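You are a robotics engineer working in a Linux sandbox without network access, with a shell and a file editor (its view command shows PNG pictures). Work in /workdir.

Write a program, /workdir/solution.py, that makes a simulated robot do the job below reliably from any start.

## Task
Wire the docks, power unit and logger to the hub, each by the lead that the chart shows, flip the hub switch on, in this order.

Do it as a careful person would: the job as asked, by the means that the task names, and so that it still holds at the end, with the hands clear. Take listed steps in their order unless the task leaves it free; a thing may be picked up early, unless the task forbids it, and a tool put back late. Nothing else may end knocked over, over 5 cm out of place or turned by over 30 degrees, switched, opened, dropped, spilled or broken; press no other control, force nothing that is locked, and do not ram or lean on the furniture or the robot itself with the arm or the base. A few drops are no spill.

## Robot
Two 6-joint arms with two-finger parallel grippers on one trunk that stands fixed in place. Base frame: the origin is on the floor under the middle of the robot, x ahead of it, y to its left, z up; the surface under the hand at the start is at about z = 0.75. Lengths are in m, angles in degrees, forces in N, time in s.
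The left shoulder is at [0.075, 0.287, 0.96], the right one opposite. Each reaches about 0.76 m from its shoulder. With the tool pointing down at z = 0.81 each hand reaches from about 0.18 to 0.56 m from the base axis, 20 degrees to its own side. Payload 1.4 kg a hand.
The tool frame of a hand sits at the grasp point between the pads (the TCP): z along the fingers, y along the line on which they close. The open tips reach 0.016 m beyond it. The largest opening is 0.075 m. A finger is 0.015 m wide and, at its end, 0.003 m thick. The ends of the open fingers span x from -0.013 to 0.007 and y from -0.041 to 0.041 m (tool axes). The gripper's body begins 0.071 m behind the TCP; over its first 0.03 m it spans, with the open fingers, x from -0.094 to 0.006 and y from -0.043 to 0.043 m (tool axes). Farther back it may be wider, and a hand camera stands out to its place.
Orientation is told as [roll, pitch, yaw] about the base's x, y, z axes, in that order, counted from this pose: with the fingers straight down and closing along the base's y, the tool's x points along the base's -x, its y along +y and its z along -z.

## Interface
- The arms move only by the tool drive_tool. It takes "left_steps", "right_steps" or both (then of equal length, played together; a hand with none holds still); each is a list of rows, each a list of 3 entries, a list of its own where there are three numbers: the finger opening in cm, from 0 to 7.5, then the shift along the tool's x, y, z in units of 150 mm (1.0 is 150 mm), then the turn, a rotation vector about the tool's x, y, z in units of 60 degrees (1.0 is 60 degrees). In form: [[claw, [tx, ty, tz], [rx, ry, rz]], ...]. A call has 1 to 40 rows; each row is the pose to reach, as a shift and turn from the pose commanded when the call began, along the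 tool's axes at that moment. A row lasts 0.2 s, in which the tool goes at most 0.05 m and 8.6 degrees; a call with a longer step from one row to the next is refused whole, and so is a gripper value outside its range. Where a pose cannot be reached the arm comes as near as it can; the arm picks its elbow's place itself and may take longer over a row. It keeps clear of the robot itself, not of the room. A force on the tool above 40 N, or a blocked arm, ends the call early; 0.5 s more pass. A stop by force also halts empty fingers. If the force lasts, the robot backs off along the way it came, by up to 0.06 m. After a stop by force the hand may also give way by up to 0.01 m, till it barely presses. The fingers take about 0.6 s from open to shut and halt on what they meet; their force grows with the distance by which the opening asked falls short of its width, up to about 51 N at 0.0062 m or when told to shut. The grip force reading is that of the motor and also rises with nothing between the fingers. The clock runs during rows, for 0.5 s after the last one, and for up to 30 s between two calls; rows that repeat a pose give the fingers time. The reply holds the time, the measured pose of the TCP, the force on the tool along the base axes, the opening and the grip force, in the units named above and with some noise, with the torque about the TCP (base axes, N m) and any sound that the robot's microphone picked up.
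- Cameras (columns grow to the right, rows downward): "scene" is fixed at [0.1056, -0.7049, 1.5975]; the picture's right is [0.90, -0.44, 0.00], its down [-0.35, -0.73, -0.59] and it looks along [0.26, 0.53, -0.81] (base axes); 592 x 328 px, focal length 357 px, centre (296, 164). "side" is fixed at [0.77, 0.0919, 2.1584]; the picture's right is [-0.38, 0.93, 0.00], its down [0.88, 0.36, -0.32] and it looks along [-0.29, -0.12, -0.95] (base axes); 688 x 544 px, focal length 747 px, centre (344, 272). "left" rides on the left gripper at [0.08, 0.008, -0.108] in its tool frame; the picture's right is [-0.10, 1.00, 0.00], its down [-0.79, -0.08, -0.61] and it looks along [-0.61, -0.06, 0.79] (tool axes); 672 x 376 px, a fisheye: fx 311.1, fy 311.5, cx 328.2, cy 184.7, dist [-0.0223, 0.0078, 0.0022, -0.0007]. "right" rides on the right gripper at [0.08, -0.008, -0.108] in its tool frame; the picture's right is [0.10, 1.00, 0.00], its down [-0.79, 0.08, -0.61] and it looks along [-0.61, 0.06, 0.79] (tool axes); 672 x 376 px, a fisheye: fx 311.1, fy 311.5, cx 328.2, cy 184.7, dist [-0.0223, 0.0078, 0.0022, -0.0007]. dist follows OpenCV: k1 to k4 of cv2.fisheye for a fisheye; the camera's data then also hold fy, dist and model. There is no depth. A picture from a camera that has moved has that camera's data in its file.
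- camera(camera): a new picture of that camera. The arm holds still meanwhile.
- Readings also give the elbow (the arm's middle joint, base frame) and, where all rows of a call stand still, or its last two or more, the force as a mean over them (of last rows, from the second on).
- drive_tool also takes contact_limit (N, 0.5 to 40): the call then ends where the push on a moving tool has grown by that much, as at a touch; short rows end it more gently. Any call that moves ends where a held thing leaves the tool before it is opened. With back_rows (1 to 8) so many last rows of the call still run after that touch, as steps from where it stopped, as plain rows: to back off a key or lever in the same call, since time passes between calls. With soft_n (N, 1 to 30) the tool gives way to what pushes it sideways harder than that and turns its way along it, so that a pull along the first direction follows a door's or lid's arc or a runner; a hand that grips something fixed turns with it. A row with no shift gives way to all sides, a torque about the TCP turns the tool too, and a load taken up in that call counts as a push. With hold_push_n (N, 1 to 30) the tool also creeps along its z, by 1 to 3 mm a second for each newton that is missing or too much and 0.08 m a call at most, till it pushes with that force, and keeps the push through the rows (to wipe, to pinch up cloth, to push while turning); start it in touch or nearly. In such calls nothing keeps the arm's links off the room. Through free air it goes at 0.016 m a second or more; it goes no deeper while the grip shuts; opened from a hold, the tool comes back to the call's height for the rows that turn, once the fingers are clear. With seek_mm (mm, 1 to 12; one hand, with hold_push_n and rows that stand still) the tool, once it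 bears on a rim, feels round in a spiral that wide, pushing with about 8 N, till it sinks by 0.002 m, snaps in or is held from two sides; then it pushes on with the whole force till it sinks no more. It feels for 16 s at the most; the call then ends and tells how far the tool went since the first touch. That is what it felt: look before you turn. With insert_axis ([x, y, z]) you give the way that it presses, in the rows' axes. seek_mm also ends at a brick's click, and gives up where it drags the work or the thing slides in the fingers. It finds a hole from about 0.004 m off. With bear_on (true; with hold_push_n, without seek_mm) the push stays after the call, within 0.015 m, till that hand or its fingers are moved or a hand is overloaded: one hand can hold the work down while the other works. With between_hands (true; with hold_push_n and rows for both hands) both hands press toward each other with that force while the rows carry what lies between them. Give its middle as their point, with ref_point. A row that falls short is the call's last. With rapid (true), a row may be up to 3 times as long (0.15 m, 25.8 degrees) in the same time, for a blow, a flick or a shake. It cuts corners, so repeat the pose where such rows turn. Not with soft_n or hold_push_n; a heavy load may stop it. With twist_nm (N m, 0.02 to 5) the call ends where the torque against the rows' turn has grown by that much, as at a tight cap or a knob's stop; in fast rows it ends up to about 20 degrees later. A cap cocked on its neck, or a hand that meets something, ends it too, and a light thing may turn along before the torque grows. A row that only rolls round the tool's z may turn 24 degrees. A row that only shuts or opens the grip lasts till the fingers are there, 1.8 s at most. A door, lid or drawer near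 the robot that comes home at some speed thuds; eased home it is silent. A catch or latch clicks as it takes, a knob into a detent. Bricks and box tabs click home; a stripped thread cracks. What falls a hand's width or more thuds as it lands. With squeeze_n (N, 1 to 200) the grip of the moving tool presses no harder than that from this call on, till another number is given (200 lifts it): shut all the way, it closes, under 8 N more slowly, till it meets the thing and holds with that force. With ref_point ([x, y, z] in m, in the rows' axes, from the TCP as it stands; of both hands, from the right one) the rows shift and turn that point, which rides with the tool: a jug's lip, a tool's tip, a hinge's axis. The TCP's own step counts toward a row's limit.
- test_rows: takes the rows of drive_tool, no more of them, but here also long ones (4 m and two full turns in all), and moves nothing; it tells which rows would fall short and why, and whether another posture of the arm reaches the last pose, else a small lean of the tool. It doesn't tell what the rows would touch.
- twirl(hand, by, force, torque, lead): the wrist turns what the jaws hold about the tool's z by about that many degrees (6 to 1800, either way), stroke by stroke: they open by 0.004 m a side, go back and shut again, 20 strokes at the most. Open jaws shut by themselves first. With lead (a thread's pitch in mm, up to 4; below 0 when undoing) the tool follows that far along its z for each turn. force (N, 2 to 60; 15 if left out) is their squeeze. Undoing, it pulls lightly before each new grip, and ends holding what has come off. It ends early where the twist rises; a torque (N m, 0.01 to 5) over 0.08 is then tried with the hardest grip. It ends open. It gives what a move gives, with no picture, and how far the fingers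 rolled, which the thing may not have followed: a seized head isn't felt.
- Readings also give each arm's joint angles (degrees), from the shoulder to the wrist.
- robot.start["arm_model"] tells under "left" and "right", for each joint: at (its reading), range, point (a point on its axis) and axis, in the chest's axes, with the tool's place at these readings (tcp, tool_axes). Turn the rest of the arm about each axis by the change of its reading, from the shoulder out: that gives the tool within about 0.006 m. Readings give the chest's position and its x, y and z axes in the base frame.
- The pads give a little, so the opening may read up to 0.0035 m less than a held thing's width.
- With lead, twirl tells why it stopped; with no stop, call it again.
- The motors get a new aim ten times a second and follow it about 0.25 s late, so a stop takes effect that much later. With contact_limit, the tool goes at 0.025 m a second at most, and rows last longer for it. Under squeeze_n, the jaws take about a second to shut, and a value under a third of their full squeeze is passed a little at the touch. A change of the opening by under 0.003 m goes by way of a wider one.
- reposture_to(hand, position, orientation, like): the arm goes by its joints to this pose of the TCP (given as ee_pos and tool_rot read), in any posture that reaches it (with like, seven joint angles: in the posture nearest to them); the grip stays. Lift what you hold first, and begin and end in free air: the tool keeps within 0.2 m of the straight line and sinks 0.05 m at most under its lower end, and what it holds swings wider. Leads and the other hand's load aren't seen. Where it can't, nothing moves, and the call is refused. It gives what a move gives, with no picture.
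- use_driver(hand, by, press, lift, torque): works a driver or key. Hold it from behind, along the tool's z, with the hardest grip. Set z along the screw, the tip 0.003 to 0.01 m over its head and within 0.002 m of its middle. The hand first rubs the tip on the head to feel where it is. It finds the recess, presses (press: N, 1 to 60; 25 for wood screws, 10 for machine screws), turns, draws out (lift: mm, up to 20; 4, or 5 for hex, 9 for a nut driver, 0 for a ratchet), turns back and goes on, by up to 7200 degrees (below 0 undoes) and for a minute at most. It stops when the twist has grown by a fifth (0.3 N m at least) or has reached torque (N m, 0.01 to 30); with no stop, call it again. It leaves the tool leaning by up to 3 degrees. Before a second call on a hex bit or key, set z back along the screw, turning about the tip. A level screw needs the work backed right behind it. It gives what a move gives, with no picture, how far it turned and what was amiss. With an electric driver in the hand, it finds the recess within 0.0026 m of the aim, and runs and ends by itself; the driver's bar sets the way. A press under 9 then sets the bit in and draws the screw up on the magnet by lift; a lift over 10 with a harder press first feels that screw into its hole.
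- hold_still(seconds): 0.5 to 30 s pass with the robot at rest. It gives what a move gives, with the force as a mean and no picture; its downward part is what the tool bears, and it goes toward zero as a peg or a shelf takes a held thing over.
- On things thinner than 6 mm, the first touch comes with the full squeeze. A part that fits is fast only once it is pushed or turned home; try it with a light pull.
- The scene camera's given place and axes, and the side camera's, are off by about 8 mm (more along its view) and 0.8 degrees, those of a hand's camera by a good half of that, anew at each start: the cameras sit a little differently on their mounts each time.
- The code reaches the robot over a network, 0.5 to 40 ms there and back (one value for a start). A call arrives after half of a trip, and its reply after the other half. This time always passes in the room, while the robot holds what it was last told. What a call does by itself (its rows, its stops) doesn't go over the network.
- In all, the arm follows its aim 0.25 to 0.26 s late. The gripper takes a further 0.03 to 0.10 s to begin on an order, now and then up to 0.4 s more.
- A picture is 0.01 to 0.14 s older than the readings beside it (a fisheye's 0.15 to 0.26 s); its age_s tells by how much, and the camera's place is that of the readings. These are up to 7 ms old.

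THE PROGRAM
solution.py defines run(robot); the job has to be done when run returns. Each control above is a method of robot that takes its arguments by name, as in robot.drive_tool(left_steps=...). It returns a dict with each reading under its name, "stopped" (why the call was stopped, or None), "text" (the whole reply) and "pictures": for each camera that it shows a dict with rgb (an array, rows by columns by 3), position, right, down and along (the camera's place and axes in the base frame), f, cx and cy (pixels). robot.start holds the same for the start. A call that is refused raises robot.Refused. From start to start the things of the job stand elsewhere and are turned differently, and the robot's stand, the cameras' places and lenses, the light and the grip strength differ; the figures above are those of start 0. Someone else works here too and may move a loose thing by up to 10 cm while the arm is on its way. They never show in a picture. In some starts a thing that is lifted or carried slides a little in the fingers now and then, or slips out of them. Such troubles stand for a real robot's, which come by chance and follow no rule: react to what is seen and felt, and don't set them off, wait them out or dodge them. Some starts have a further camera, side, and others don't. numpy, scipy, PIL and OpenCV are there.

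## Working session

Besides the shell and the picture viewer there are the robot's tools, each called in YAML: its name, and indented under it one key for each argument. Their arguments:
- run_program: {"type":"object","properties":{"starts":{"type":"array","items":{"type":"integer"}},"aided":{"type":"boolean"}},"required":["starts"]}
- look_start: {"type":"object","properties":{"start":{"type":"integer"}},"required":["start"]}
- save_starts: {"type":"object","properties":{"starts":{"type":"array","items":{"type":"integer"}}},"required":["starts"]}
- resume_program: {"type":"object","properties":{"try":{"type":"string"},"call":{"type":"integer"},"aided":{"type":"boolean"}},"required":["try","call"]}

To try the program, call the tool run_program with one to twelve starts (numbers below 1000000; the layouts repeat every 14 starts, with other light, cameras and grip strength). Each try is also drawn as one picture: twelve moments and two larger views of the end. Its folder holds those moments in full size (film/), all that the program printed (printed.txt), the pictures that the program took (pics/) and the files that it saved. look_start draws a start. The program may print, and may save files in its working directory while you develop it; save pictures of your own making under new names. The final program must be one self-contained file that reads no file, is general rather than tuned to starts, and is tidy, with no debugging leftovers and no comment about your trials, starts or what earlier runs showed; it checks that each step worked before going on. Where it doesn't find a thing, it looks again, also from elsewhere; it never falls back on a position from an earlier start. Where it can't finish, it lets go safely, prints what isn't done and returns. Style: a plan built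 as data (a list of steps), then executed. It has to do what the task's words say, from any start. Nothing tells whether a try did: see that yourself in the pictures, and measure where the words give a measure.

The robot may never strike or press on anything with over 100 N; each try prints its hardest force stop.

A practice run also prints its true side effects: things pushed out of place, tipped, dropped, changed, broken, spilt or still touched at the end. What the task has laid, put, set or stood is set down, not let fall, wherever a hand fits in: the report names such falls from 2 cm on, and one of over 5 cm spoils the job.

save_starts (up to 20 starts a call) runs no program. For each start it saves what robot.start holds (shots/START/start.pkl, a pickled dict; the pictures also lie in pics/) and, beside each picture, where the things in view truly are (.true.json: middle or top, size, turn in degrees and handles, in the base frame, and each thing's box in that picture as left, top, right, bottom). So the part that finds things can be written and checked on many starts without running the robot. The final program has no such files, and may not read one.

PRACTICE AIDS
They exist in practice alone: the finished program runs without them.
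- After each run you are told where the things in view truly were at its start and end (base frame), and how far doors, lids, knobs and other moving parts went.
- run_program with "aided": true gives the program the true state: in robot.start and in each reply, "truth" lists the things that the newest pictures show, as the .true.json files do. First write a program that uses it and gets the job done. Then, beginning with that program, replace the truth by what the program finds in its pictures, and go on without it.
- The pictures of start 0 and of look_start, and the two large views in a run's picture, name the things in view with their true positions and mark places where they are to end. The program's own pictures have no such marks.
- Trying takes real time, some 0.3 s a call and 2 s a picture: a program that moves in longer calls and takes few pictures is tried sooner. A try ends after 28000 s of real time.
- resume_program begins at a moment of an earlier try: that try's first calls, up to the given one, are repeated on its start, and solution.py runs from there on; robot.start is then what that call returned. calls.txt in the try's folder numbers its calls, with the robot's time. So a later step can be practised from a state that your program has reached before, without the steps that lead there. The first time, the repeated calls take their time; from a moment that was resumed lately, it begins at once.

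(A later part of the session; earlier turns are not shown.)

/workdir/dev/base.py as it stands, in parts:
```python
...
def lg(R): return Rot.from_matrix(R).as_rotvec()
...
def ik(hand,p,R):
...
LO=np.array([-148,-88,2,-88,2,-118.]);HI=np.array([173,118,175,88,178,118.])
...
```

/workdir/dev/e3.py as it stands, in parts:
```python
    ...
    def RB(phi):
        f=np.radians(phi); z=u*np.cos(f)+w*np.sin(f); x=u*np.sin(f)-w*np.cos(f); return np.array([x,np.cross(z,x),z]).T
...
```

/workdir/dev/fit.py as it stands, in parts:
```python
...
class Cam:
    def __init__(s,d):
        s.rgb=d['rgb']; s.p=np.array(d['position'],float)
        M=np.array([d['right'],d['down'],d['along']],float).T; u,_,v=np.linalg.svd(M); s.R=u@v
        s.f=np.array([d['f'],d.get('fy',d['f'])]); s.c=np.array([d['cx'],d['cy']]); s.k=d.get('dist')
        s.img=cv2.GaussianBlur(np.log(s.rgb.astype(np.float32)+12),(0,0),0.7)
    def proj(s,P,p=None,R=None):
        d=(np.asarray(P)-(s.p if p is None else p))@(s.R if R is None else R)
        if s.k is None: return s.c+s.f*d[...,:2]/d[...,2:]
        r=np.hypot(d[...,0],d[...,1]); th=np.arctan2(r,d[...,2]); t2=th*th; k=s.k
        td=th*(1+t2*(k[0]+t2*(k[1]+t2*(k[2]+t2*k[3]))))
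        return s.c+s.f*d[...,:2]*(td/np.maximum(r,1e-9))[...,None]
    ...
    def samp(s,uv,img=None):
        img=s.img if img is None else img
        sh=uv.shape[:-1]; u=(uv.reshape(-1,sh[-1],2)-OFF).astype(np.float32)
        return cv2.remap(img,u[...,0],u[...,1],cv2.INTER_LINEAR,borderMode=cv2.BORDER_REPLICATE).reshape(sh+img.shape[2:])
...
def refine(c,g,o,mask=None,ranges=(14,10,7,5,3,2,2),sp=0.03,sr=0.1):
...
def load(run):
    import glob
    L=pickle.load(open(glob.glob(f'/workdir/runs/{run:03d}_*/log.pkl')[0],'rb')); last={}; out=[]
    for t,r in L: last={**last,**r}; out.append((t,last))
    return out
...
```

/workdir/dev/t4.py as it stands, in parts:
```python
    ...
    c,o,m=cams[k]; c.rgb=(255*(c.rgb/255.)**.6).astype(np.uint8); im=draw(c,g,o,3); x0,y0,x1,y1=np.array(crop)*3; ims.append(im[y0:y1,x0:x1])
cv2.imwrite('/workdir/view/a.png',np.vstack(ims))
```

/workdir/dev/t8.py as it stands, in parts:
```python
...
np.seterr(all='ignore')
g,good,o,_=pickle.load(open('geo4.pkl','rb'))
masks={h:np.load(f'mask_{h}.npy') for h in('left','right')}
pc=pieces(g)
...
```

run_program:
  starts: [0]

```text
start 0: the program crashed; ended at 6 s after 3 calls; force stops 0; side effects: none; picture: runs/004_start0/film.png
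truly, at the start (base frame, m): red lead middle [0.281, 0.067, 0.752]; red plug middle [0.269, -0.095, 0.754], turned 171.0 degrees; red plug middle [0.273, 0.229, 0.754], turned 2.0 degrees; yellow lead middle [0.307, -0.35, 0.752]; yellow plug middle [0.306, -0.185, 0.754], turned 1.0 degrees; yellow plug middle [0.31, -0.514, 0.754], turned -179.0 degrees; green lead middle [0.294, 0.172, 0.754]; green plug middle [0.256, 0.012, 0.755], turned 166.0 degrees; green plug middle [0.333, 0.331, 0.754], turned -14.0 degrees; blue lead middle [0.386, -0.348, 0.752]; blue plug middle [0.379, -0.184, 0.754], turned 2.0 degrees; blue plug middle [0.391, -0.512, 0.754], turned -178.0 degrees; black lead middle [0.319, 0.084, 0.753]; black plug middle [0.31, -0.081, 0.755], turned 177.0 degrees; black plug middle [0.329, 0.249, 0.755], turned -3.0 degrees; white lead middle [0.43, -0.282, 0.753]
truly, at the end (base frame, m): red lead middle [0.281, 0.067, 0.752]; red plug middle [0.269, -0.095, 0.754], turned 171.0 degrees; red plug middle [0.273, 0.229, 0.754], turned 2.0 degrees; yellow lead middle [0.307, -0.35, 0.752]; yellow plug middle [0.306, -0.185, 0.754], turned 1.0 degrees; yellow plug middle [0.31, -0.514, 0.754], turned -179.0 degrees; green lead middle [0.294, 0.172, 0.754]; green plug middle [0.256, 0.012, 0.755], turned 166.0 degrees; green plug middle [0.333, 0.331, 0.754], turned -14.0 degrees; blue lead middle [0.386, -0.348, 0.752]; blue plug middle [0.379, -0.184, 0.754], turned 2.0 degrees; blue plug middle [0.391, -0.512, 0.754], turned -178.0 degrees; black lead middle [0.319, 0.084, 0.753]; black plug middle [0.31, -0.081, 0.755], turned 177.0 degrees; black plug middle [0.329, 0.249, 0.755], turned -3.0 degrees; white lead middle [0.43, -0.282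, 0.753]
(array([  51.2619,   43.2667,  150.7678, -104.0345,   96.2619,  -90.    ]), np.float64(0.3267504808543564)) (array([39.4945, 49.1067, 52.9566, 77.9367, 90.    , 39.4945]), np.float64(0.029889990982529036))
go right t=2.0 err mm [-0.6  0.6  1. ] deg [-0.4 -0.1 -0.1] F [-0.8, 0.1, -0.6] gap 0.0251 0.1 q [16.1, -18.5, 0.0, 125.9, 33.4, 81.6, -10.9] 
go right t=4.7 err mm [ 19.9 -36.   26.9] deg [ 14.3  27.4 -16.7] F [0.9, -0.4, 0.7] gap 0.0251 0.1 q [52.6, -12.9, 0.0, 175.1, -58.2, 110.8, -56.7] 
go left t=6.2 err mm [ 12.  -12.6   0.2] deg [-2.5 -3.   0.1] F [-6.3, 4.3, -2.0] gap 0.0133 0.0 q [38.2, 56.6, 0.0, 36.0, 83.5, 89.9, 38.3] 
Traceback (most recent call last):
  File "solution.py", line 72, in run
    tg=P+0.04*R[:,2]+[0,dy,dz]+[dy,0,0]*0
       ~~~~~~~~~~~~~~~~~~~~~~~^~~~~~~~~~~
ValueError: operands could not be broadcast together with shapes (3,) (0,)
```

```bash
cd /workdir/dev; cat > t9.py <<'E'
from base import *
def poses(Gm,P,phi,s,th=0):
    u,w,n=Gm.T; f=np.radians(phi); t=np.radians(th)
    zB=u*np.cos(f)+s*w*np.sin(f); xB=u*np.sin(f)-s*w*np.cos(f); RB=np.array([xB,np.cross(zB,xB),zB]).T
    zA=-n*np.cos(t)-u*np.sin(t); xA=-u*np.cos(t)+n*np.sin(t); RA=np.array([xA,np.cross(zA,xA),zA]).T
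    return (P+.016*u+.012*n,RA),(P-.01*zB,RB)
pts=np.array([[.08,0,-.108],[-.094,.043,-.071],[-.094,-.043,-.071],[0,.05,-.08],[0,-.05,-.08],[-.044,0,-.2]])
def score(h,p,R):
    q,sl=ik(h,p,R); m=min((q-LO).min(),(HI-q).min(),sl*600,(50-abs(q[4]-90))+20)
    return m,q,(pts@R.T+p)[:,2].min()
if __name__=='__main__':
  Gs=Rot.random(6000,random_state=1).as_matrix()
  for P in([.36,-.05,.9],[.42,-.05,.92]):
    res=[]
    for Gm in Gs:
        for s in(1,-1):
            A,B=poses(Gm,np.array(P),45,s); a=score('left',*A)
            if a[0]<10: break
            b=score('right',*B); m=min(a[0],b[0],(min(a[2],b[2])-.80)*1000)
            res.append((m,s,Gm,a,b,A,B))
    res.sort(key=lambda r:-r[0]); shown=[]
    print(P)
    for m,s,Gm,a,b,A,B in res:
        if m<12: break
        if any(np.linalg.norm(lg(Gm@g.T))<.5 and s==t for g,t in shown): continue
        shown.append((Gm,s)); print(round(m),s,'u',Gm[:,0].round(1),'zA',A[1][:,2].round(1),'zB',B[1][:,2].round(1),'xB',B[1][:,0].round(1),a[1].round(),b[1].round())
E
python3 t9.py
```

```text
[0.36, -0.05, 0.9]
20 -1 u [ 0.5  0.6 -0.6] zA [-0.2 -0.6 -0.8] zB [ 1.   0.  -0.3] xB [-0.2  0.8 -0.6] [29. 37. 89. 45. 51. 86.] [ 56.   6. 155. -43. 140.  75.]
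20 1 u [ 0.9 -0.4  0.1] zA [-0.2 -0.6 -0.8] zB [ 0.9  0.2 -0.4] xB [ 0.4 -0.8  0.5] [34. 45. 67. 56. 53. 16.] [ 63.  16. 150. -44. 132. -98.]
14 1 u [ 0.9  0.2 -0.5] zA [-0.3 -0.5 -0.8] zB [ 0.4  0.7 -0.6] xB [ 0.9 -0.5 -0.1] [32. 55. 53. 74. 55. 48.] [  36.   -4.  151.  -20.   68. -102.]
13 1 u [ 0.9 -0.3 -0.4] zA [-0.4 -0.7 -0.5] zB [ 0.6  0.3 -0.8] xB [ 0.7 -0.6  0.3] [29. 60. 53. 70. 33. 21.] [ 54.   3. 133.   9. 107. -94.]
13 -1 u [ 0.1  0.7 -0.7] zA [-0.5 -0.6 -0.7] zB [ 0.7  0.2 -0.7] xB [-0.5  0.8 -0.3] [28. 53. 68. 75. 43. 90.] [ 43.  -3. 139.   2. 110.  86.]
[0.42, -0.05, 0.92]
26 -1 u [ 0.5  0.6 -0.7] zA [-0.1 -0.7 -0.7] zB [ 1.   0.1 -0.3] xB [-0.3  0.7 -0.7] [25. 41. 81. 42. 46. 89.] [ 44.   8. 147. -45. 126.  59.]
13 -1 u [ 0.1  0.8 -0.5] zA [-0.3 -0.5 -0.8] zB [ 0.8  0.4 -0.5] xB [-0.6  0.8 -0.2] [ 27.  50.  58.  75.  56. 105.] [ 29.   4. 141. -24.  90.  74.]
```

```bash
cd /workdir/dev; cat > t10.py <<'E'
from fit import *
np.seterr(all='ignore')
g,good,o,_=pickle.load(open('geo4.pkl','rb'))
masks={h:np.load(f'mask_{h}.npy') for h in('left','right')}
# average orthophotos of the tops
acc={}
for c in good:
    q=refine(c,g,o,masks[c.h],(4,3,2,2),sp=.004,sr=.02)
    if c.h!='right' or q[1]<.65*q[0]: continue
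    for name,z,x0,x1,y0,y1 in(('hub',g['hz'],-.04,.034,-.14,.14),('dock',g['dz'],.05,.105,-.14,.14),('log',g['pz'],-.005,.055,-.346,-.206),('pow',g['pz'],-.005,.055,.206,.346)):
        X,Y=np.meshgrid(np.arange(x1,x0,-.0002),np.arange(y1,y0,-.0002),indexing='ij'); P=np.stack([X,Y,0*X+z],-1)+o
        uv=c.proj(P); d=np.linalg.norm(P-c.p,axis=-1); w=((c.p[2]-P[...,2])/d**2)**3*(c.samp(uv,masks[c.h])>.9)*(uv[...,0]>3)*(uv[...,1]>3)*(uv[...,0]<668)
        a=acc.setdefault(name,[0,0]); a[0]=a[0]+c.samp(uv,c.rgb.astype(np.float32))*w[...,None]; a[1]=a[1]+w[...,None]
I={k:(255*(v[0]/(v[1]+1e-9)/255)**.6).astype(np.uint8)[...,::-1].copy() for k,v in acc.items()}
def grid(im,x1,y1):
    for x in np.arange(-.03,.11,.01):
        r=int(round((x1-x)/.0002)); cv2.line(im,(0,r),(12,r),(0,255,255)); cv2.putText(im,f'{x*1000:.0f}',(14,r+4),0,.4,(0,255,255))
    for y in np.arange(-.34,.34,.01):
        r=int(round((y1-y)/.0002)); cv2.line(im,(r,0),(r,12),(0,255,255)); cv2.putText(im,f'{y*1000:.0f}',(r-12,24),0,.4,(0,255,255))
    return im
pickle.dump(I,open('orthos.pkl','wb'))
cv2.imwrite('/workdir/view/a.png',np.vstack([grid(I['dock'].copy(),.105,.14)[:,:1400],grid(I['hub'].copy(),.034,.14)[:,:1400],np.hstack([grid(I['pow'].copy(),.055,.346)[:,:700],grid(I['log'].copy(),.055,-.206)[:,:700]])]))
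for name,x1,y1,pts in(('hub',.034,.14,[(3,85),(3,51),(3,17),(3,-17),(3,-51),(3,-85)]),('dock',.105,.14,[(79,50),(79,-50)]),('pow',.055,.346,[(25,276)]),('log',.055,-.206,[(25,-276)])):
    G_=I[name].astype(np.float32).mean(-1)
    for x,y in pts:
        r,c=int(round((x1-x/1e3)/.0002)),int(round((y1-y/1e3)/.0002)); p=G_[r-50:r+51,c-50:c+51]; f=p[::-1,::-1]
        m=cv2.matchTemplate(p,f[10:-10,10:-10].copy(),cv2.TM_CCOEFF_NORMED); i,j=np.unravel_index(m.argmax(),m.shape); print(name,round(x-(i-10)*.1,1),round(y-(j-10)*.1,1))
E
python3 t10.py
```

```text
hub 3.5 85.5
hub 3.6 51.4
hub 3.5 17.4
hub 3.6 -16.8
hub 3.5 -50.9
hub 3.4 -84.9
dock 79.2 50.5
dock 79.0 -49.8
pow 26.0 277.0
log 26.0 -275.6
```

View /workdir/view/a.png

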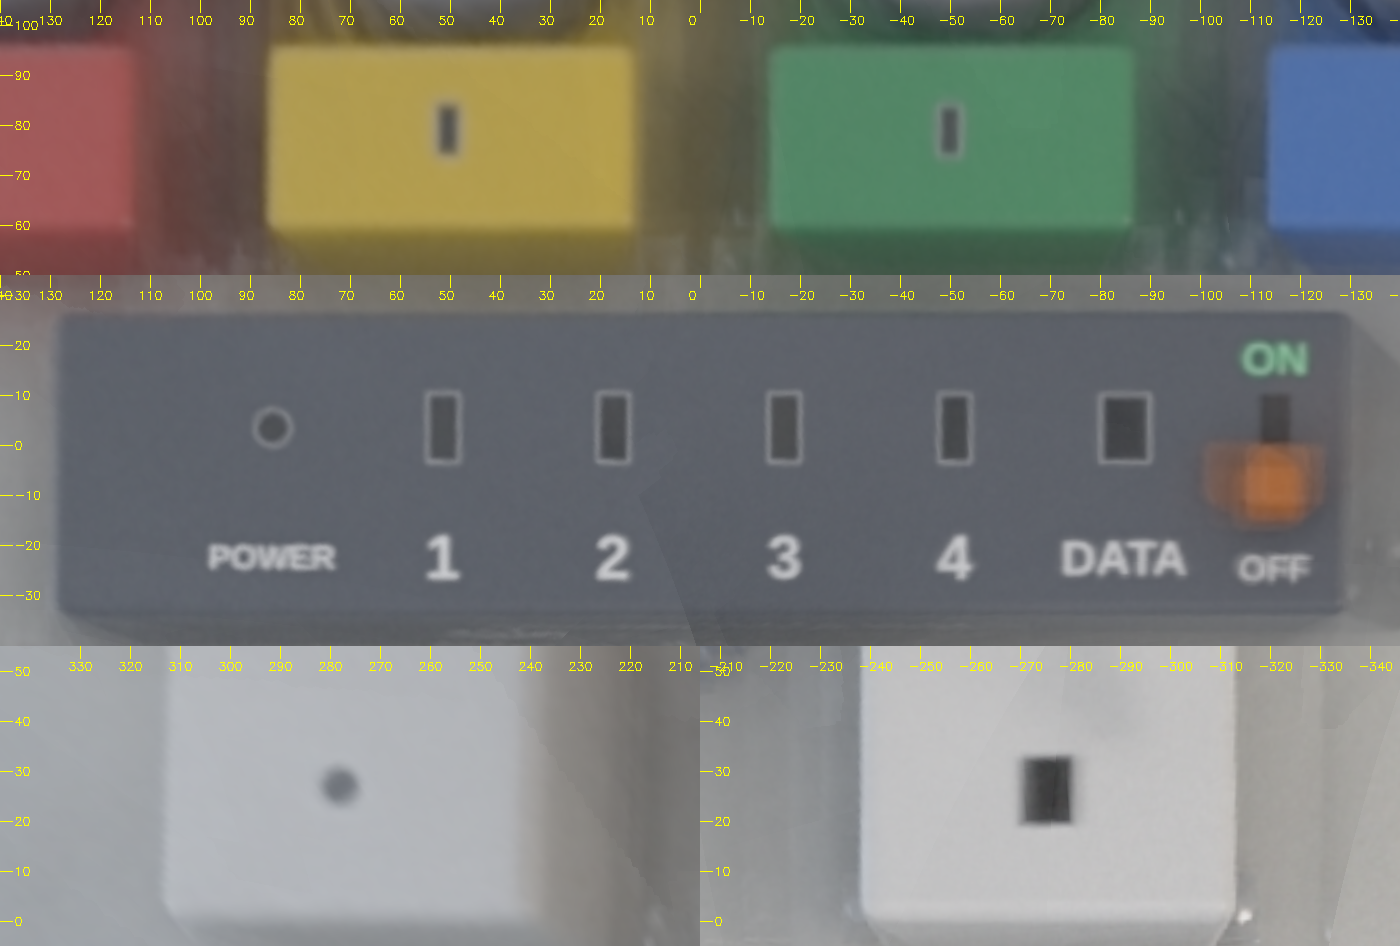

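```bash
mkdir -p /workdir/src; cd /workdir/src; cat > a_geom.py <<'E'
import cv2
import numpy as np
from scipy.spatial.transform import Rotation

X, Y, Z = np.eye(3)
HANDS = ("left", "right")
SIDE = {"left": 1, "right": -1}
OTHER = {"left": "right", "right": "left"}


class Trouble(Exception):
    """A step did not work."""


# ---------------------------------------------------------------- geometry

def unit(v):
    v = np.asarray(v, float)
    return v / np.maximum(np.linalg.norm(v, axis=-1, keepdims=True), 1e-12)


def norm(v):
    return np.linalg.norm(v, axis=-1)


def spin(vector):
    return cv2.Rodrigues(np.asarray(vector, float))[0]


def about(axis, degrees):
    return spin(np.radians(degrees) * np.asarray(axis))


def rotvec(matrix):
    return Rotation.from_matrix(matrix).as_rotvec()


def degrees_between(a, b):
    return float(np.degrees(np.arccos(np.clip(unit(a) @ unit(b), -1, 1))))


class Pose:
    """A rigid placement: origin p, and the axes as the columns of R."""

    def __init__(self, p=(0, 0, 0), R=np.eye(3)):
        self.p, self.R = np.array(p, float), np.array(R, float)

    @staticmethod
    def from_axes(p, x, z):
        z = unit(z)
        x = unit(x - (x @ z) * z)
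        return Pose(p, np.column_stack([x, np.cross(z, x), z]))

    def __matmul__(self, other):
        if isinstance(other, Pose):
            return Pose(self.p + self.R @ other.p, self.R @ other.R)
        return np.asarray(other, float) @ self.R.T + self.p

    def inv(self):
        return Pose(-self.R.T @ self.p, self.R.T)

    def shifted(self, offset):
        return Pose(self.p + offset, self.R)

    def nudged(self, twist):
        return Pose(self.p + twist[:3], spin(twist[3:]) @ self.R)

    def minus(self, other):
        return np.concatenate([self.p - other.p, rotvec(self.R @ other.R.T)])

    def toward(self, other, share):
        return self.nudged(other.minus(self) * share)


DOWN = np.diag([-1.0, 1.0, -1.0])


def tool_axes(yaw, lean):
    """Fingers down, then leaned to point toward the heading yaw."""
    return about(Z, yaw) @ about(Y, -lean) @ DOWN


def box_corners(low, high):
    return np.array([[x, y, z] for x in (low[0], high[0]) for y in (low[1], high[1])
                     for z in (low[2], high[2])], float)


E
cat > b_picture.py <<'E'
# ---------------------------------------------------------------- pictures

class Picture:
    """A picture with its lens; pose is the camera's place in the frame worked in."""

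    def __init__(self, data):
        self.rgb = np.asarray(data["rgb"])
        axes = np.column_stack([data["right"], data["down"], data["along"]])
        self.given = Pose(data["position"], Rotation.from_matrix(axes).as_matrix())
        self.pose = self.given
        self.focal = np.array([data["f"], data.get("fy", data["f"])], float)
        self.centre = np.array([data["cx"], data["cy"]], float)
        self.dist = data.get("dist")
        self.size = np.array(self.rgb.shape[1::-1])
        self.log = cv2.GaussianBlur(np.log(self.rgb.astype(np.float32) + 12), (0, 0), 0.7)
        self.clear = np.zeros(self.rgb.shape[:2], np.float32)
        self.clear[4:-4, 4:-4] = 1
        if self.dist is not None:
            rim = np.zeros_like(self.clear)
            cv2.circle(rim, tuple(int(v) for v in self.centre), int(1.02 * self.focal[0]), 1, -1)
            self.clear *= rim

    def bend(self, angle):
        a2, k = angle * angle, self.dist
        return 1 + a2 * (k[0] + a2 * (k[1] + a2 * (k[2] + a2 * k[3])))

    def project(self, points, pose=None):
        pose = pose or self.pose
        d = (np.asarray(points) - pose.p) @ pose.R
        if self.dist is None:
            return self.centre + self.focal * d[..., :2] / np.maximum(d[..., 2:], 1e-3)
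        radius = np.maximum(norm(d[..., :2]), 1e-9)
        angle = np.arctan2(radius, d[..., 2])
        scale = angle * self.bend(np.minimum(angle, 1.4)) / radius
        return self.centre + self.focal * d[..., :2] * scale[..., None]

    def ray(self, pixels):
        m = (np.asarray(pixels, float) - self.centre) / self.focal
        if self.dist is None:
            return unit(np.concatenate([m, np.ones_like(m[..., :1])], -1)) @ self.pose.R.T
        bent = angle = np.maximum(norm(m), 1e-9)[..., None]
        for _ in range(5):
            angle = bent / self.bend(angle)
        return np.concatenate([m / bent * np.sin(angle), np.cos(angle)], -1) @ self.pose.R.T

    def on_level(self, pixels, height):
        ray = self.ray(pixels)
        return self.pose.p + ray * (height - self.pose.p[2]) / np.minimum(ray[..., 2:], -1e-3)

    def sample(self, pixels, image=None):
        image = self.log if image is None else image
        grid = pixels.reshape(-1, pixels.shape[-2], 2).astype(np.float32)
        out = cv2.remap(image, grid[..., 0], grid[..., 1], cv2.INTER_LINEAR, borderMode=cv2.BORDER_REPLICATE)
        return out.reshape(pixels.shape[:-1] + image.shape[2:])

    def sees(self, pixels):
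        return self.sample(pixels, self.clear) > 0.9

    def cover(self, solids, margin=2):
        """Marks convex solids, each given by its corners, as blocking the view."""
        for corners in solids:
            share = np.linspace(0, 1, 5)[:, None, None, None]
            points = (corners[:, None] * share + corners[None] * (1 - share)).reshape(-1, 3)
            points = points[unit(points - self.pose.p) @ self.pose.R[:, 2] > 0.2]
            if len(points) > 2:
                hull = cv2.convexHull(np.rint(self.project(points)).astype(np.int32))
                cv2.fillConvexPoly(self.clear, hull, 0)
                cv2.polylines(self.clear, [hull], True, 0, 2 * margin)

    def edge_offsets(self, pixels, normals, reach):
        """How far along its normal each run of pixels lies from an edge, and how clear that is."""
        steps = np.arange(-reach - 1, reach + 1.1, 0.5)
        profile = self.sample(pixels[:, None] + steps[:, None, None] * normals[:, None, None]).mean(2)
        slope, steps = norm(profile[:, 2:] - profile[:, :-2]), steps[1:-1]
        peaks = np.zeros_like(slope)
        peaks[:, 1:-1] = slope[:, 1:-1] * (slope[:, 1:-1] >= np.maximum(slope[:, 2:], slope[:, :-2]))
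        best = (np.minimum(peaks, 0.3) * np.exp(-(steps / reach) ** 2)).argmax(1).clip(1, len(steps) - 2)
        rows = np.arange(len(best))
        before, top, after = (slope[rows, best + k] for k in (-1, 0, 1))
        between = np.clip(0.5 * (before - after) / np.minimum(before - 2 * top + after, -1e-6), -1, 1)
        return steps[best] + 0.5 * between, peaks[rows, best]


def hues(log_rgb):
    """Red against green, yellow against blue, and lightness."""
    r, g, b = np.moveaxis(log_rgb, -1, 0)
    return np.stack([r - g, (r + g) / 2 - b, 0.2 * (r + g + b)], -1).astype(np.float32)


E
cat > c_bench.py <<'E'
# ---------------------------------------------------------------- the devices
# The bench frame lies on the table under the middle of the hub's row of sockets, with x
# toward the docks. The devices are screwed down in one set; where it stands is found by sight.

TABLE_Z = 0.75
BEVEL = 0.0015
DOCK_Y = {"red": 0.15, "yellow": 0.05, "green": -0.05, "blue": -0.15}
UNIT_Y = {"power unit": 0.2755, "logger": -0.2755}
PORT_Y = {"POWER": 0.085, "1": 0.051, "2": 0.017, "3": -0.017, "4": -0.051, "DATA": -0.085}
HUB_TOP, DEVICE_TOP = 0.0267, 0.0255
HOUSINGS = np.array([[-0.0375, -0.1297, 0, 0.0239, 0.1297, HUB_TOP]]
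                    + [[0.0554, y - 0.037, 0, 0.0935, y + 0.037, DEVICE_TOP] for y in DOCK_Y.values()]
                    + [[-0.0033, y - 0.038, 0, 0.1054, y + 0.038, DEVICE_TOP] for y in UNIT_Y.values()])
MICE = np.array([[0.097, y - 0.037, 0, 0.212, y + 0.037, 0.045] for y in DOCK_Y.values()])
SOCKETS = {**{name: np.array([0, y, HUB_TOP]) for name, y in PORT_Y.items()},
           **{name + " dock": np.array([0.0755, y, DEVICE_TOP]) for name, y in DOCK_Y.items()},
           **{name: np.array([0.0225, y, DEVICE_TOP]) for name, y in UNIT_Y.items()}}
PAINT = {"table": (125, 125, 118), "hub": (48, 52, 62), "red": (150, 30, 30), "yellow": (180, 140, 25),
         "green": (25, 100, 45), "blue": (30, 60, 150), "white": (170, 170, 165), "black": (30, 30, 32)}
TINT = {name: hues(np.log(np.array(rgb) + 12.0) - np.log(np.array(PAINT["table"]) + 12.0))
        for name, rgb in PAINT.items()}
HOUSING_PAINT = ["hub", *DOCK_Y, "white", "white"]


def housing_edges():
    """Short pieces of the housings' edges: middle, half length, both faces' normals, weight."""
    pieces = []

    def add(start, end, first, second, weight):
        start, end = (np.array(p) - BEVEL * (first + second) for p in (start, end))
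        trim = 0.004 * unit(end - start)
        start, end = start + trim, end - trim
        count = max(1, round(norm(end - start) / 0.018))
        for k in range(count):
            step = (end - start) / count
            pieces.append([*(start + step * (k + 0.5)), *step / 2, *first, *second, weight])

    for (x0, y0, _, x1, y1, top), paint in zip(HOUSINGS, HOUSING_PAINT):
        add((x0, y0, 0), (x0, y1, 0), -Z, -X, 0.3)
        for x, ahead in ((x0, -X), (x1, X)):
            add((x, y0, top), (x, y1, top), Z, ahead, 1)
        for y, aside in ((y0, -Y), (y1, Y)):
            add((x0, y, top), (x1, y, top), Z, aside, 1)
            add((x0, y, 0), (x0, y, top), aside, -X, 1)
            if paint not in DOCK_Y:
                add((x1, y, 0), (x1, y, top), aside, X, 1)
    return np.array(pieces)


EDGES = housing_edges()


def hidden(points, eye):
    """Which points the devices hide from the eye."""
    boxes = np.vstack([HOUSINGS, MICE])
    ray = (eye - points)[:, None] + 1e-9
    a, b = (boxes[:, :3] + 0.002 - points[:, None]) / ray, (boxes[:, 3:] - 0.002 - points[:, None]) / ray
    enter, leave = np.minimum(a, b).max(-1), np.maximum(a, b).min(-1)
    return ((leave > enter) & (leave > 0)).any(1)


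def visible_edges(picture):
    middle, half, first, second = np.split(EDGES[:, :12], 4, 1)
    view = unit(picture.pose.p - middle)
    facing = np.column_stack([(view * first).sum(1), (view * second).sum(1)])
    crease = facing.min(1) > 0
    out = unit(np.cross(half, view))
    out *= np.sign((out * (first + second)).sum(1))[:, None]
    out[crease] = unit(first + second)[crease]
    points = middle + BEVEL * out
    runs = picture.project(points[:, None] + half[:, None] * np.linspace(-0.8, 0.8, 7)[:, None])
    along = runs[:, -1] - runs[:, 0]
    keep = ((facing.max(1) > 0) & (np.abs(facing).min(1) > 0.12) & ~hidden(points, picture.pose.p)
            & (norm(along) > 3) & picture.sees(runs).all(1))
    weight = EDGES[:, 12] * np.where(crease, 0.6, 1)
    return points[keep], runs[keep], unit(along[keep] @ [[0, 1], [-1, 0]]), weight[keep]


def fit_camera(picture, doubt, reaches):
    """Moves the camera until the housings' edges fall on the picture's.

    doubt is the covariance of its pose beforehand. Returns how many pieces agree, what share
    of those in view they are, and the information matrix of what was seen.
    """
    start, prior = picture.pose, np.linalg.inv(doubt)
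    for reach in reaches:
        points, runs, normals, weight = visible_edges(picture)
        if len(points) < 8:
            return 0, 0.0, np.zeros((6, 6))
        offsets, strength = picture.edge_offsets(runs, normals, reach)
        found = runs[:, 3] + normals * offsets[:, None]
        weight = weight * np.minimum(strength / 0.12, 1) * (strength > 0.04)

        def misfit(pose):
            return ((picture.project(points, pose) - found) * normals).sum(1)

        for scale in np.array([0.6, 0.6, 0.3, 0.3]) * reach:
            miss = misfit(picture.pose)
            slope = np.column_stack([(misfit(picture.pose.nudged(d)) - miss) / 1e-5 for d in 1e-5 * np.eye(6)])
            w = weight / (scale * (1 + (miss / scale) ** 2)) ** 2
            information = slope.T @ (slope * w[:, None])
            pull = slope.T @ (w * miss) + prior @ picture.pose.minus(start)
            picture.pose = picture.pose.nudged(-np.linalg.solve(information + prior, pull))
    agree = int(((np.abs(misfit(picture.pose)) < 0.8) & (weight > 0)).sum())
    return agree, agree / len(points), information


def match_bench(picture, span, yaws):
    """Finds the devices by their colours in a view from above.

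    Returns the score and the bench's pose, within span of the origin of the picture's frame.
    """
    cell = 0.004
    xs, ys = np.arange(-0.06, 0.12, cell), np.arange(-0.34, 0.34, cell)
    pattern = np.zeros((len(xs), len(ys), 3), np.float32)
    for (x0, y0, _, x1, y1, _), paint in zip(HOUSINGS, HOUSING_PAINT):
        pattern[np.ix_((xs > x0) & (xs < x1), (ys > y0) & (ys < y1))] = TINT[paint]
    gx, gy = np.meshgrid(np.arange(-0.06 - span, 0.12 + span, cell),
                         np.arange(-0.34 - span, 0.34 + span, cell), indexing="ij")
    colours, energy, best = hues(picture.log), (pattern ** 2).sum(-1), (0.0, None)
    for yaw in yaws:
        turn = about(Z, yaw)
        pixels = picture.project(np.stack([gx, gy, np.full_like(gx, 0.022)], -1) @ turn.T)
        seen = picture.sees(pixels)
        if seen.sum() < 500:
            continue
        view = picture.sample(pixels, colours)
        view = ((view - np.median(view[seen], 0)) * seen[..., None]).astype(np.float32)
        score = (cv2.matchTemplate(view, pattern, cv2.TM_CCORR)
                 - 0.35 * cv2.matchTemplate(seen.astype(np.float32), energy, cv2.TM_CCORR)) / energy.sum()
        i, j = np.unravel_index(score.argmax(), score.shape)
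        if score[i, j] > best[0]:
            best = float(score[i, j]), Pose(turn @ [i * cell - span, j * cell - span, 0], turn)
    return best


E
cat > d_arm.py <<'E'
# ---------------------------------------------------------------- the arms

JOINT_LOW = np.array([-148, -88, 2, -88, 2, -118.0])
JOINT_HIGH = np.array([173, 118, 175, 88, 178, 118.0])
UPPER_ARM, FOREARM, WRIST = 0.264, np.array([0.245, 0, 0.06]), 0.074
WRIST_TO_TCP = np.array([0.044, 0, 0.1663])
LINK_MASS = np.array([1.5, 1.0, 0.47, 0.4, 0.75])
LENS = np.array([0.08, 0, -0.108])
TIP = 0.016


def chain(hand, q):
    """The joints' points and axes, and the tool's pose, at the joint angles q."""
    s = SIDE[hand]
    point, R = np.array([0.06, 0.3 * s, 0.96]), np.eye(3)
    points, axes = [], []
    for axis, angle, link in ((-s * Z, q[0], 0.02 * X), (Y, q[1], UPPER_ARM * Z), (Y, q[2] - 90, FOREARM),
                              (Y, q[3], WRIST * X), (s * Z, q[4] - 90, 0 * X), (-s * X, q[5], 0 * X)):
        points.append(point)
        axes.append(R @ axis)
        R = R @ about(axis, angle)
        point = point + R @ link
    R = R @ np.column_stack([-Z, Y, X])
    return np.array(points), np.array(axes), Pose(point + R @ WRIST_TO_TCP, R)


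def joints_for(hand, tool):
    """The joint angles for a tool pose, and the room (in degrees) left to the nearest limit."""
    s = SIDE[hand]
    x, y, z = tool @ -WRIST_TO_TCP - [0.06, 0.3 * s, 0.96]
    heading = np.degrees(np.arctan2(y, x))
    R = about(Z, -heading) @ tool.R
    swing, pitch = np.arcsin(np.clip(R[1, 2], -1, 1)), np.arctan2(-R[2, 2], R[0, 2])
    out, up = np.hypot(x, y) - 0.02 - WRIST * np.cos(pitch), z + WRIST * np.sin(pitch)
    a, b, span = UPPER_ARM, norm(FOREARM), np.hypot(out, up)
    elbow = np.arccos(np.clip((span ** 2 - a * a - b * b) / (2 * a * b), -1, 1))
    upper = np.arctan2(up, out) + np.arctan2(b * np.sin(elbow), a + b * np.cos(elbow))
    fore = upper - elbow - np.arctan2(FOREARM[2], FOREARM[0])
    rolled = (spin(pitch * Y) @ spin(swing * Z)).T @ R
    q = np.degrees([-s * np.radians(heading), np.pi / 2 - upper, upper - fore, pitch + fore,
                    np.pi / 2 + s * swing, -s * np.arctan2(rolled[1, 0], -rolled[2, 0])])
    return q, min((q - JOINT_LOW).min(), (JOINT_HIGH - q).min(), 700 * (a + b - span), 70 - abs(q[4] - 90))


def gravity_torques(points, axes, tool):
    centres = np.array([points[1:3].mean(0), points[2:4].mean(0), points[4], points[4], tool @ [-0.04, 0, -0.11]])
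    moments = np.cross(centres[None] - points[:, None], -9.81 * Z) * LINK_MASS[:, None]
    return (np.triu(np.ones((6, 5)), -1) * (moments * axes[:, None]).sum(-1)).sum(1)


class Calibration:
    """Where a hand truly is on the bench, learned from what its camera sees of the devices.

    The terms: the camera's shift and turn on its mount, each joint's offset, each joint's sag
    for a newton metre, and the shift and turn of the arm's foot.
    """

    SPREAD = np.array([0.004] * 3 + [0.009] * 3 + [0.03] * 6 + [1e-6, 0.001, 0.002, 0.006, 0.006, 1e-6]
                      + [0.015, 0.015, 0.006] + [0.003, 0.003, 0.01])
    SLACK = np.diag([0.0004 ** 2] * 3 + [0.0015 ** 2] * 3)

    def __init__(self, hand, bench, mount):
        self.hand, self.from_base, self.mount = hand, bench.inv(), mount
        self.terms = np.zeros(len(self.SPREAD))
        self.covariance = np.diag(self.SPREAD ** 2)
        self.sightings = []

    def posture(self, read):
        points, axes, _ = chain(self.hand, joints_for(self.hand, read)[0])
        return self.from_base @ read, self.from_base @ points, axes @ self.from_base.R.T, \
            gravity_torques(points, axes, read)

    def true_tool(self, posture):
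        tool, points, axes, torques = posture
        angles = self.terms[6:12] + self.terms[12:18] * torques
        for point, axis, angle in zip(points[::-1], axes[::-1], angles[::-1]):
            turn = spin(axis * angle)
            tool = Pose(point - turn @ point, turn) @ tool
        turn = spin(self.terms[21:])
        return Pose(points[0] - turn @ points[0] + self.terms[18:21], turn) @ tool

    def lens(self):
        """The camera's pose in the tool's frame."""
        return self.mount @ Pose(self.terms[:3], spin(self.terms[3:6]))

    def true_camera(self, posture):
        """The camera's pose, and how it changes with the terms."""
        _, points, axes, torques = posture
        camera = self.true_tool(posture) @ self.lens()
        joints = np.vstack([np.cross(axes, camera.p - points).T, axes.T])
        foot = np.eye(6)
        foot[:3, 3:] = np.cross(np.eye(3), camera.p - points[0]).T
        return camera, np.hstack([np.kron(np.eye(2), camera.R), joints, joints * torques, foot])

    def true(self, read):
        return self.true_tool(self.posture(read))

    def reading_for(self, tool):
        to_base = self.from_base.inv()
        read = to_base @ tool
        for _ in range(3):
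            read = read @ self.true(read).inv() @ tool
        return read

    def learn(self, posture, camera, information):
        doubt = np.linalg.inv(0.5 * information + np.eye(6)) + self.SLACK
        self.sightings.append((posture, camera, np.linalg.inv(doubt)))
        for _ in range(3):
            hessian, pull = np.diag(self.SPREAD ** -2.0), self.terms / self.SPREAD ** 2
            for index, (where, seen, weight) in enumerate(self.sightings):
                model, slope = self.true_camera(where)
                miss = model.minus(seen)
                if len(self.sightings) > 4:
                    weight = weight / (1 + miss @ weight @ miss / 30)
                hessian, pull = hessian + slope.T @ weight @ slope, pull + slope.T @ weight @ miss
            self.covariance = np.linalg.inv(hessian)
            self.terms = self.terms - self.covariance @ pull


def hand_solids(gap):
    """Convex parts of a hand in its tool frame: both fingers, body, camera, motor."""
    fingers = [np.array([[x, s * (gap / 2 + y), z] for x, z, thick in
                         ((0.007, TIP, 0.003), (-0.004, TIP, 0.003), (0.007, -0.06, 0.03), (-0.07, -0.06, 0.02))
                         for y in (0, thick)]) for s in (1, -1)]
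    return fingers + [box_corners((-0.094, -0.05, -0.101), (0.008, 0.05, -0.06)),
                      box_corners(LENS - [0.016, 0.025, 0.03], LENS + [0.016, 0.025, 0.012]),
                      box_corners((-0.075, -0.032, -0.2), (-0.012, 0.032, -0.101))]


class Arm:
    """One arm. Poses are true ones in the bench frame unless they are called read."""

    def __init__(self, rig, hand):
        self.rig, self.hand = rig, hand
        self.aim = self.read
        self.opening = self.gap
        self.model = None

    def reading(self, name):
        return self.rig.readings[f"{self.hand}_{name}"]

    @property
    def read(self):
        turn = Rotation.from_euler("xyz", self.reading("tool_rot"), degrees=True).as_matrix()
        return Pose(self.reading("ee_pos"), turn @ DOWN)

    @property
    def gap(self):
        return self.reading("finger_gap")

    @property
    def pose(self):
        return self.model.true(self.read)

    def room(self, tool):
        return joints_for(self.hand, self.model.reading_for(tool))[1]

    def row(self, read):
        step = self.aim.inv() @ read
        return [100 * self.opening, list(step.p / 0.15), list(np.degrees(rotvec(step.R)) / 60)]

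    def drive(self, reads, **options):
        """Plays read poses as rows; says whether all of them ran."""
        for first in range(0, len(reads), 40):
            part = reads[first:first + 40]
            reply = self.rig.call("drive_tool", **{self.hand + "_steps": [self.row(r) for r in part]}, **options)
            if reply["stopped"] or "out of reach" in reply["text"]:
                self.aim = self.read
                return False
            self.aim = part[-1]
        return True

    def line(self, start, end, step=0.04):
        change = end.minus(start)
        count = int(max(norm(change[:3]) / step, np.degrees(norm(change[3:])) / 7.5)) + 1
        return [start.toward(end, (k + 1) / count) for k in range(count)]

    def swing(self, start, end, step=0.04):
        """Read poses along a straight line in joint angles."""
        a, b = joints_for(self.hand, start)[0], joints_for(self.hand, end)[0]
        reads = []
        for share in np.linspace(0, 1, int(np.abs(b - a).sum() / 7) + 2)[1:-1]:
            reads.append(chain(self.hand, a + (b - a) * share)[2])
        kept, last = [], start
        for here, after in zip(reads, reads[1:] + [end]):
            change = after.minus(last)
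            if norm(change[:3]) > step or np.degrees(norm(change[3:])) > 7.5:
                kept += self.line(last, here, step)
                last = here
        return kept + self.line(last, end, step)

    def move(self, tool, step=0.04, by_joints=False, **options):
        path = self.swing if by_joints else self.line
        return self.drive(path(self.aim, self.model.reading_for(tool), step), **options)

    def grip(self, opening, **options):
        self.opening = opening
        self.drive([self.aim], **options)
        return self.gap

    def look(self, learn=True):
        """A picture from the hand's camera, placed on the bench as well as the devices allow."""
        picture = Picture(self.rig.call("camera", camera=self.hand)["pictures"][self.hand])
        posture = self.model.posture(picture.given @ self.model.mount.inv())
        picture.pose, slope = self.model.true_camera(posture)
        picture.cover([self.model.true_tool(posture) @ s for s in hand_solids(self.gap)[:3]], 5)
        other = self.rig.arms[OTHER[self.hand]]
        picture.cover([other.pose @ s for s in hand_solids(other.gap)], 5)
        guess, doubt = picture.pose, slope @ self.model.covariance @ slope.T + 4 * self.model.SLACK
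        reaches = [6, 4, 3, 2, 2]
        if not self.model.sightings:
            score, bench = match_bench(picture, 0.06, range(-6, 7, 2))
            picture.pose = bench.inv() @ guess if bench else guess
            reaches = [14, 11, 8] + reaches
        elif len(self.model.sightings) < 5:
            reaches = [10, 8] + reaches
        agree, share, information = fit_camera(picture, doubt, reaches)
        picture.placed = agree >= 25 and share > 0.5
        picture.quality = agree, share
        if not picture.placed:
            picture.pose = guess
        elif learn:
            self.model.learn(posture, picture.pose, information)
        picture.guess = guess
        picture.tool = picture.pose @ self.model.lens().inv()
        return picture


class Rig:
    """The robot with its newest readings."""

    def __init__(self, robot):
        self.robot, self.readings = robot, dict(robot.start)
        self.arms = {hand: Arm(self, hand) for hand in HANDS}
        self.bench = None

    def call(self, name, **arguments):
        reply = getattr(self.robot, name)(**arguments)
        self.readings.update(reply)
        return reply

    def find_bench(self):
        pictures = self.robot.start["pictures"]
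        middle = Pose([0.46, -0.05, TABLE_Z])
        found = []
        for name in ("scene", "side"):
            if name in pictures:
                picture = Picture(pictures[name])
                picture.pose = middle.inv() @ picture.given
                found.append(match_bench(picture, 0.2, range(-15, 16, 3)))
        score, bench = max(found, key=lambda f: f[0])
        self.bench = middle @ bench
        for hand, arm in self.arms.items():
            arm.model = Calibration(hand, self.bench, arm.read.inv() @ Picture(pictures[hand]).given)
        return found


E
cat > dbg.py <<'E'
# ---- development aids
import pickle, os, time
np.set_printoptions(precision=4,suppress=True,linewidth=170)
LOG=[]
_call=Rig.call
def _logged(self,name,**a):
    r=_call(self,name,**a); self.ncalls=getattr(self,'ncalls',0)+1
    LOG.append((name,a,{k:v for k,v in r.items()})); return r
Rig.call=_logged
def extra(r): return ' | '.join(l for l in r['text'].split('\n') if not l.startswith(('left_','right_','chest','clock')) and 'joints allow' not in l)
def save_state(rig,name):
    pickle.dump((rig.bench.p,rig.bench.R,{h:(a.model.terms,a.model.covariance,[((p[0].p,p[0].R,*p[1:]),c.p,c.R,w) for p,c,w in a.model.sightings],a.model.mount.p,a.model.mount.R) for h,a in rig.arms.items()}),open(name,'wb'))
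def load_state(rig,name):
    p,R,d=pickle.load(open(name,'rb')); rig.bench=Pose(p,R)
    for h,(t,c,s,mp,mR) in d.items():
        m=rig.arms[h].model=Calibration(h,rig.bench,Pose(mp,mR)); m.terms,m.covariance=t,c
        m.sightings=[((Pose(p[0],p[1]),*p[2:]),Pose(cp,cR),w) for p,cp,cR,w in s]
def mm(v): return np.round(np.asarray(v)*1000,1)
def tw(v): return f'{mm(v[:3])}mm {np.round(np.degrees(v[3:]),2)}deg'
E
cat > mk.sh <<'E'
#!/bin/bash
cd /workdir/src; cat [a-z]_*.py "$@" > ../solution.py; python3 -m py_compile ../solution.py
E
chmod +x mk.sh
cat > /workdir/dev/x1.py <<'E'
def run(robot):
    rig=Rig(robot); f=rig.find_bench(); print([(round(s,2),b.p) for s,b in f],rig.bench.p,np.degrees(rotvec(rig.bench.R)))
    for h in HANDS:
        a=rig.arms[h]; a.move(Pose([-0.2,SIDE[h]*0.36,0.24],tool_axes(0,0)),by_joints=True)
    for h in HANDS:
        a=rig.arms[h]; s=SIDE[h]
        for x,y,z,yaw,lean in[(-.1,.1,.17,0,0),(-.04,.12,.13,-20,10),(-.05,.1,.1,0,30),(-.03,.05,.09,-40,35),(0,.1,.1,-70,25),(-.08,.15,.15,-50,0),(-.02,.05,.1,20,35),(-.12,.05,.12,-10,15)]:
            T=Pose([x,s*y,z],tool_axes(s*yaw,lean)); room=a.room(T)
            if room<3: print('skip',h,x,y,z,room); continue
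            a.move(T,by_joints=True); a.drive([a.aim]); t=time.process_time(); p=a.look(); print(h,round(room),p.quality,tw(p.pose.minus(p.guess)),round(time.process_time()-t,2))
        m=a.model; print(mm(m.terms[:3]),np.degrees(m.terms[3:18]).round(2),mm(m.terms[18:21]))
        a.move(Pose([-0.2,SIDE[h]*0.36,0.24],tool_axes(0,0)),by_joints=True)
    save_state(rig,'state.pkl'); pickle.dump(LOG,open('log.pkl','wb'))
E
./mk.sh dbg.py ../dev/x1.py
```

```text
(no output)
```

run_program:
  starts: [0]

```text
start 0: the program ran to its end; ended at 52 s after 49 calls; force stops 0; side effects: none; picture: runs/005_start0/film.png
truly, at the start (base frame, m): red lead middle [0.281, 0.067, 0.752]; red plug middle [0.269, -0.095, 0.754], turned 171.0 degrees; red plug middle [0.273, 0.229, 0.754], turned 2.0 degrees; yellow lead middle [0.307, -0.35, 0.752]; yellow plug middle [0.306, -0.185, 0.754], turned 1.0 degrees; yellow plug middle [0.31, -0.514, 0.754], turned -179.0 degrees; green lead middle [0.294, 0.172, 0.754]; green plug middle [0.256, 0.012, 0.755], turned 166.0 degrees; green plug middle [0.333, 0.331, 0.754], turned -14.0 degrees; blue lead middle [0.386, -0.348, 0.752]; blue plug middle [0.379, -0.184, 0.754], turned 2.0 degrees; blue plug middle [0.391, -0.512, 0.754], turned -178.0 degrees; black lead middle [0.319, 0.084, 0.753]; black plug middle [0.31, -0.081, 0.755], turned 177.0 degrees; black plug middle [0.329, 0.249, 0.755], turned -3.0 degrees; white lead middle [0.43, -0.282, 0.753]
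truly, at the end (base frame, m): red lead middle [0.281, 0.067, 0.752]; red plug middle [0.269, -0.095, 0.754], turned 171.0 degrees; red plug middle [0.273, 0.229, 0.754], turned 2.0 degrees; yellow lead middle [0.307, -0.35, 0.752]; yellow plug middle [0.306, -0.185, 0.754], turned 1.0 degrees; yellow plug middle [0.31, -0.514, 0.754], turned -179.0 degrees; green lead middle [0.294, 0.172, 0.754]; green plug middle [0.256, 0.012, 0.755], turned 166.0 degrees; green plug middle [0.333, 0.331, 0.754], turned -14.0 degrees; blue lead middle [0.386, -0.348, 0.752]; blue plug middle [0.379, -0.184, 0.754], turned 2.0 degrees; blue plug middle [0.391, -0.512, 0.754], turned -178.0 degrees; black lead middle [0.319, 0.084, 0.753]; black plug middle [0.31, -0.081, 0.755], turned 177.0 degrees; black plug middle [0.329, 0.249, 0.755], turned -3.0 degrees; white lead middle [0.43, -0.282, 0.753]
[(0.34, array([ 0.028, -0.036,  0.   ])), (0.34, array([ 0.04 , -0.044,  0.   ]))] [ 0.5   -0.094  0.75 ] [0. 0. 0.]
skip left -0.1 0.1 0.17 0.6302281838007389
left 15 (44, 0.3826086956521739) [0. 0. 0.]mm [0. 0. 0.]deg 0.15
left 51 (32, 0.24806201550387597) [0. 0. 0.]mm [0. 0. 0.]deg 0.13
left 63 (25, 0.25) [0. 0. 0.]mm [0. 0. 0.]deg 0.11
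left 27 (43, 0.4574468085106383) [0. 0. 0.]mm [0. 0. 0.]deg 0.12
left 8 (23, 0.3194444444444444) [0. 0. 0.]mm [0. 0. 0.]deg 0.16
left 19 (51, 0.3669064748201439) [0. 0. 0.]mm [0. 0. 0.]deg 0.13
left 32 (27, 0.32142857142857145) [0. 0. 0.]mm [0. 0. 0.]deg 0.15
[0. 0. 0.] [0. 0. 0. 0. 0. 0. 0. 0. 0. 0. 0. 0. 0. 0. 0.] [0. 0. 0.]
right 19 (114, 0.9193548387096774) [12.2  6.3 -1.8]mm [-0.16 -1.75 -0.91]deg 0.13
right 35 (102, 0.8225806451612904) [-2.8  1.1  0.6]mm [-0.26  0.31  0.05]deg 0.07
right 58 (111, 0.7985611510791367) [-0.6 -1.6  1.1]mm [ 0.45 -0.03 -0.02]deg 0.06
right 56 (76, 0.7378640776699029) [-1.3 -1.7 -0.2]mm [-0.1  -0.09 -0.06]deg 0.07
right 42 (82, 0.8723404255319149) [-0.   1.5  0.2]mm [-0.13  0.16  0.24]deg 0.07
right 21 (52, 0.8666666666666667) [ 0.6 -0.  -0.2]mm [ 0.03 -0.09 -0.02]deg 0.06
right 47 (74, 0.6218487394957983) [-0.6 -0.7 -0.2]mm [ 0.06  0.09 -0.04]deg 0.06
right 47 (82, 0.8118811881188119) [-0.2 -0.3  0.1]mm [-0.11  0.04 -0.08]deg 0.06
[4.6 5.7 0.4] [ 0.34  0.5   0.29  0.09 -0.8   0.46 -2.09  1.3   1.06  0.    0.05  0.04  0.1   0.06  0.  ] [ 5.7 -1.5 -0.8]
```

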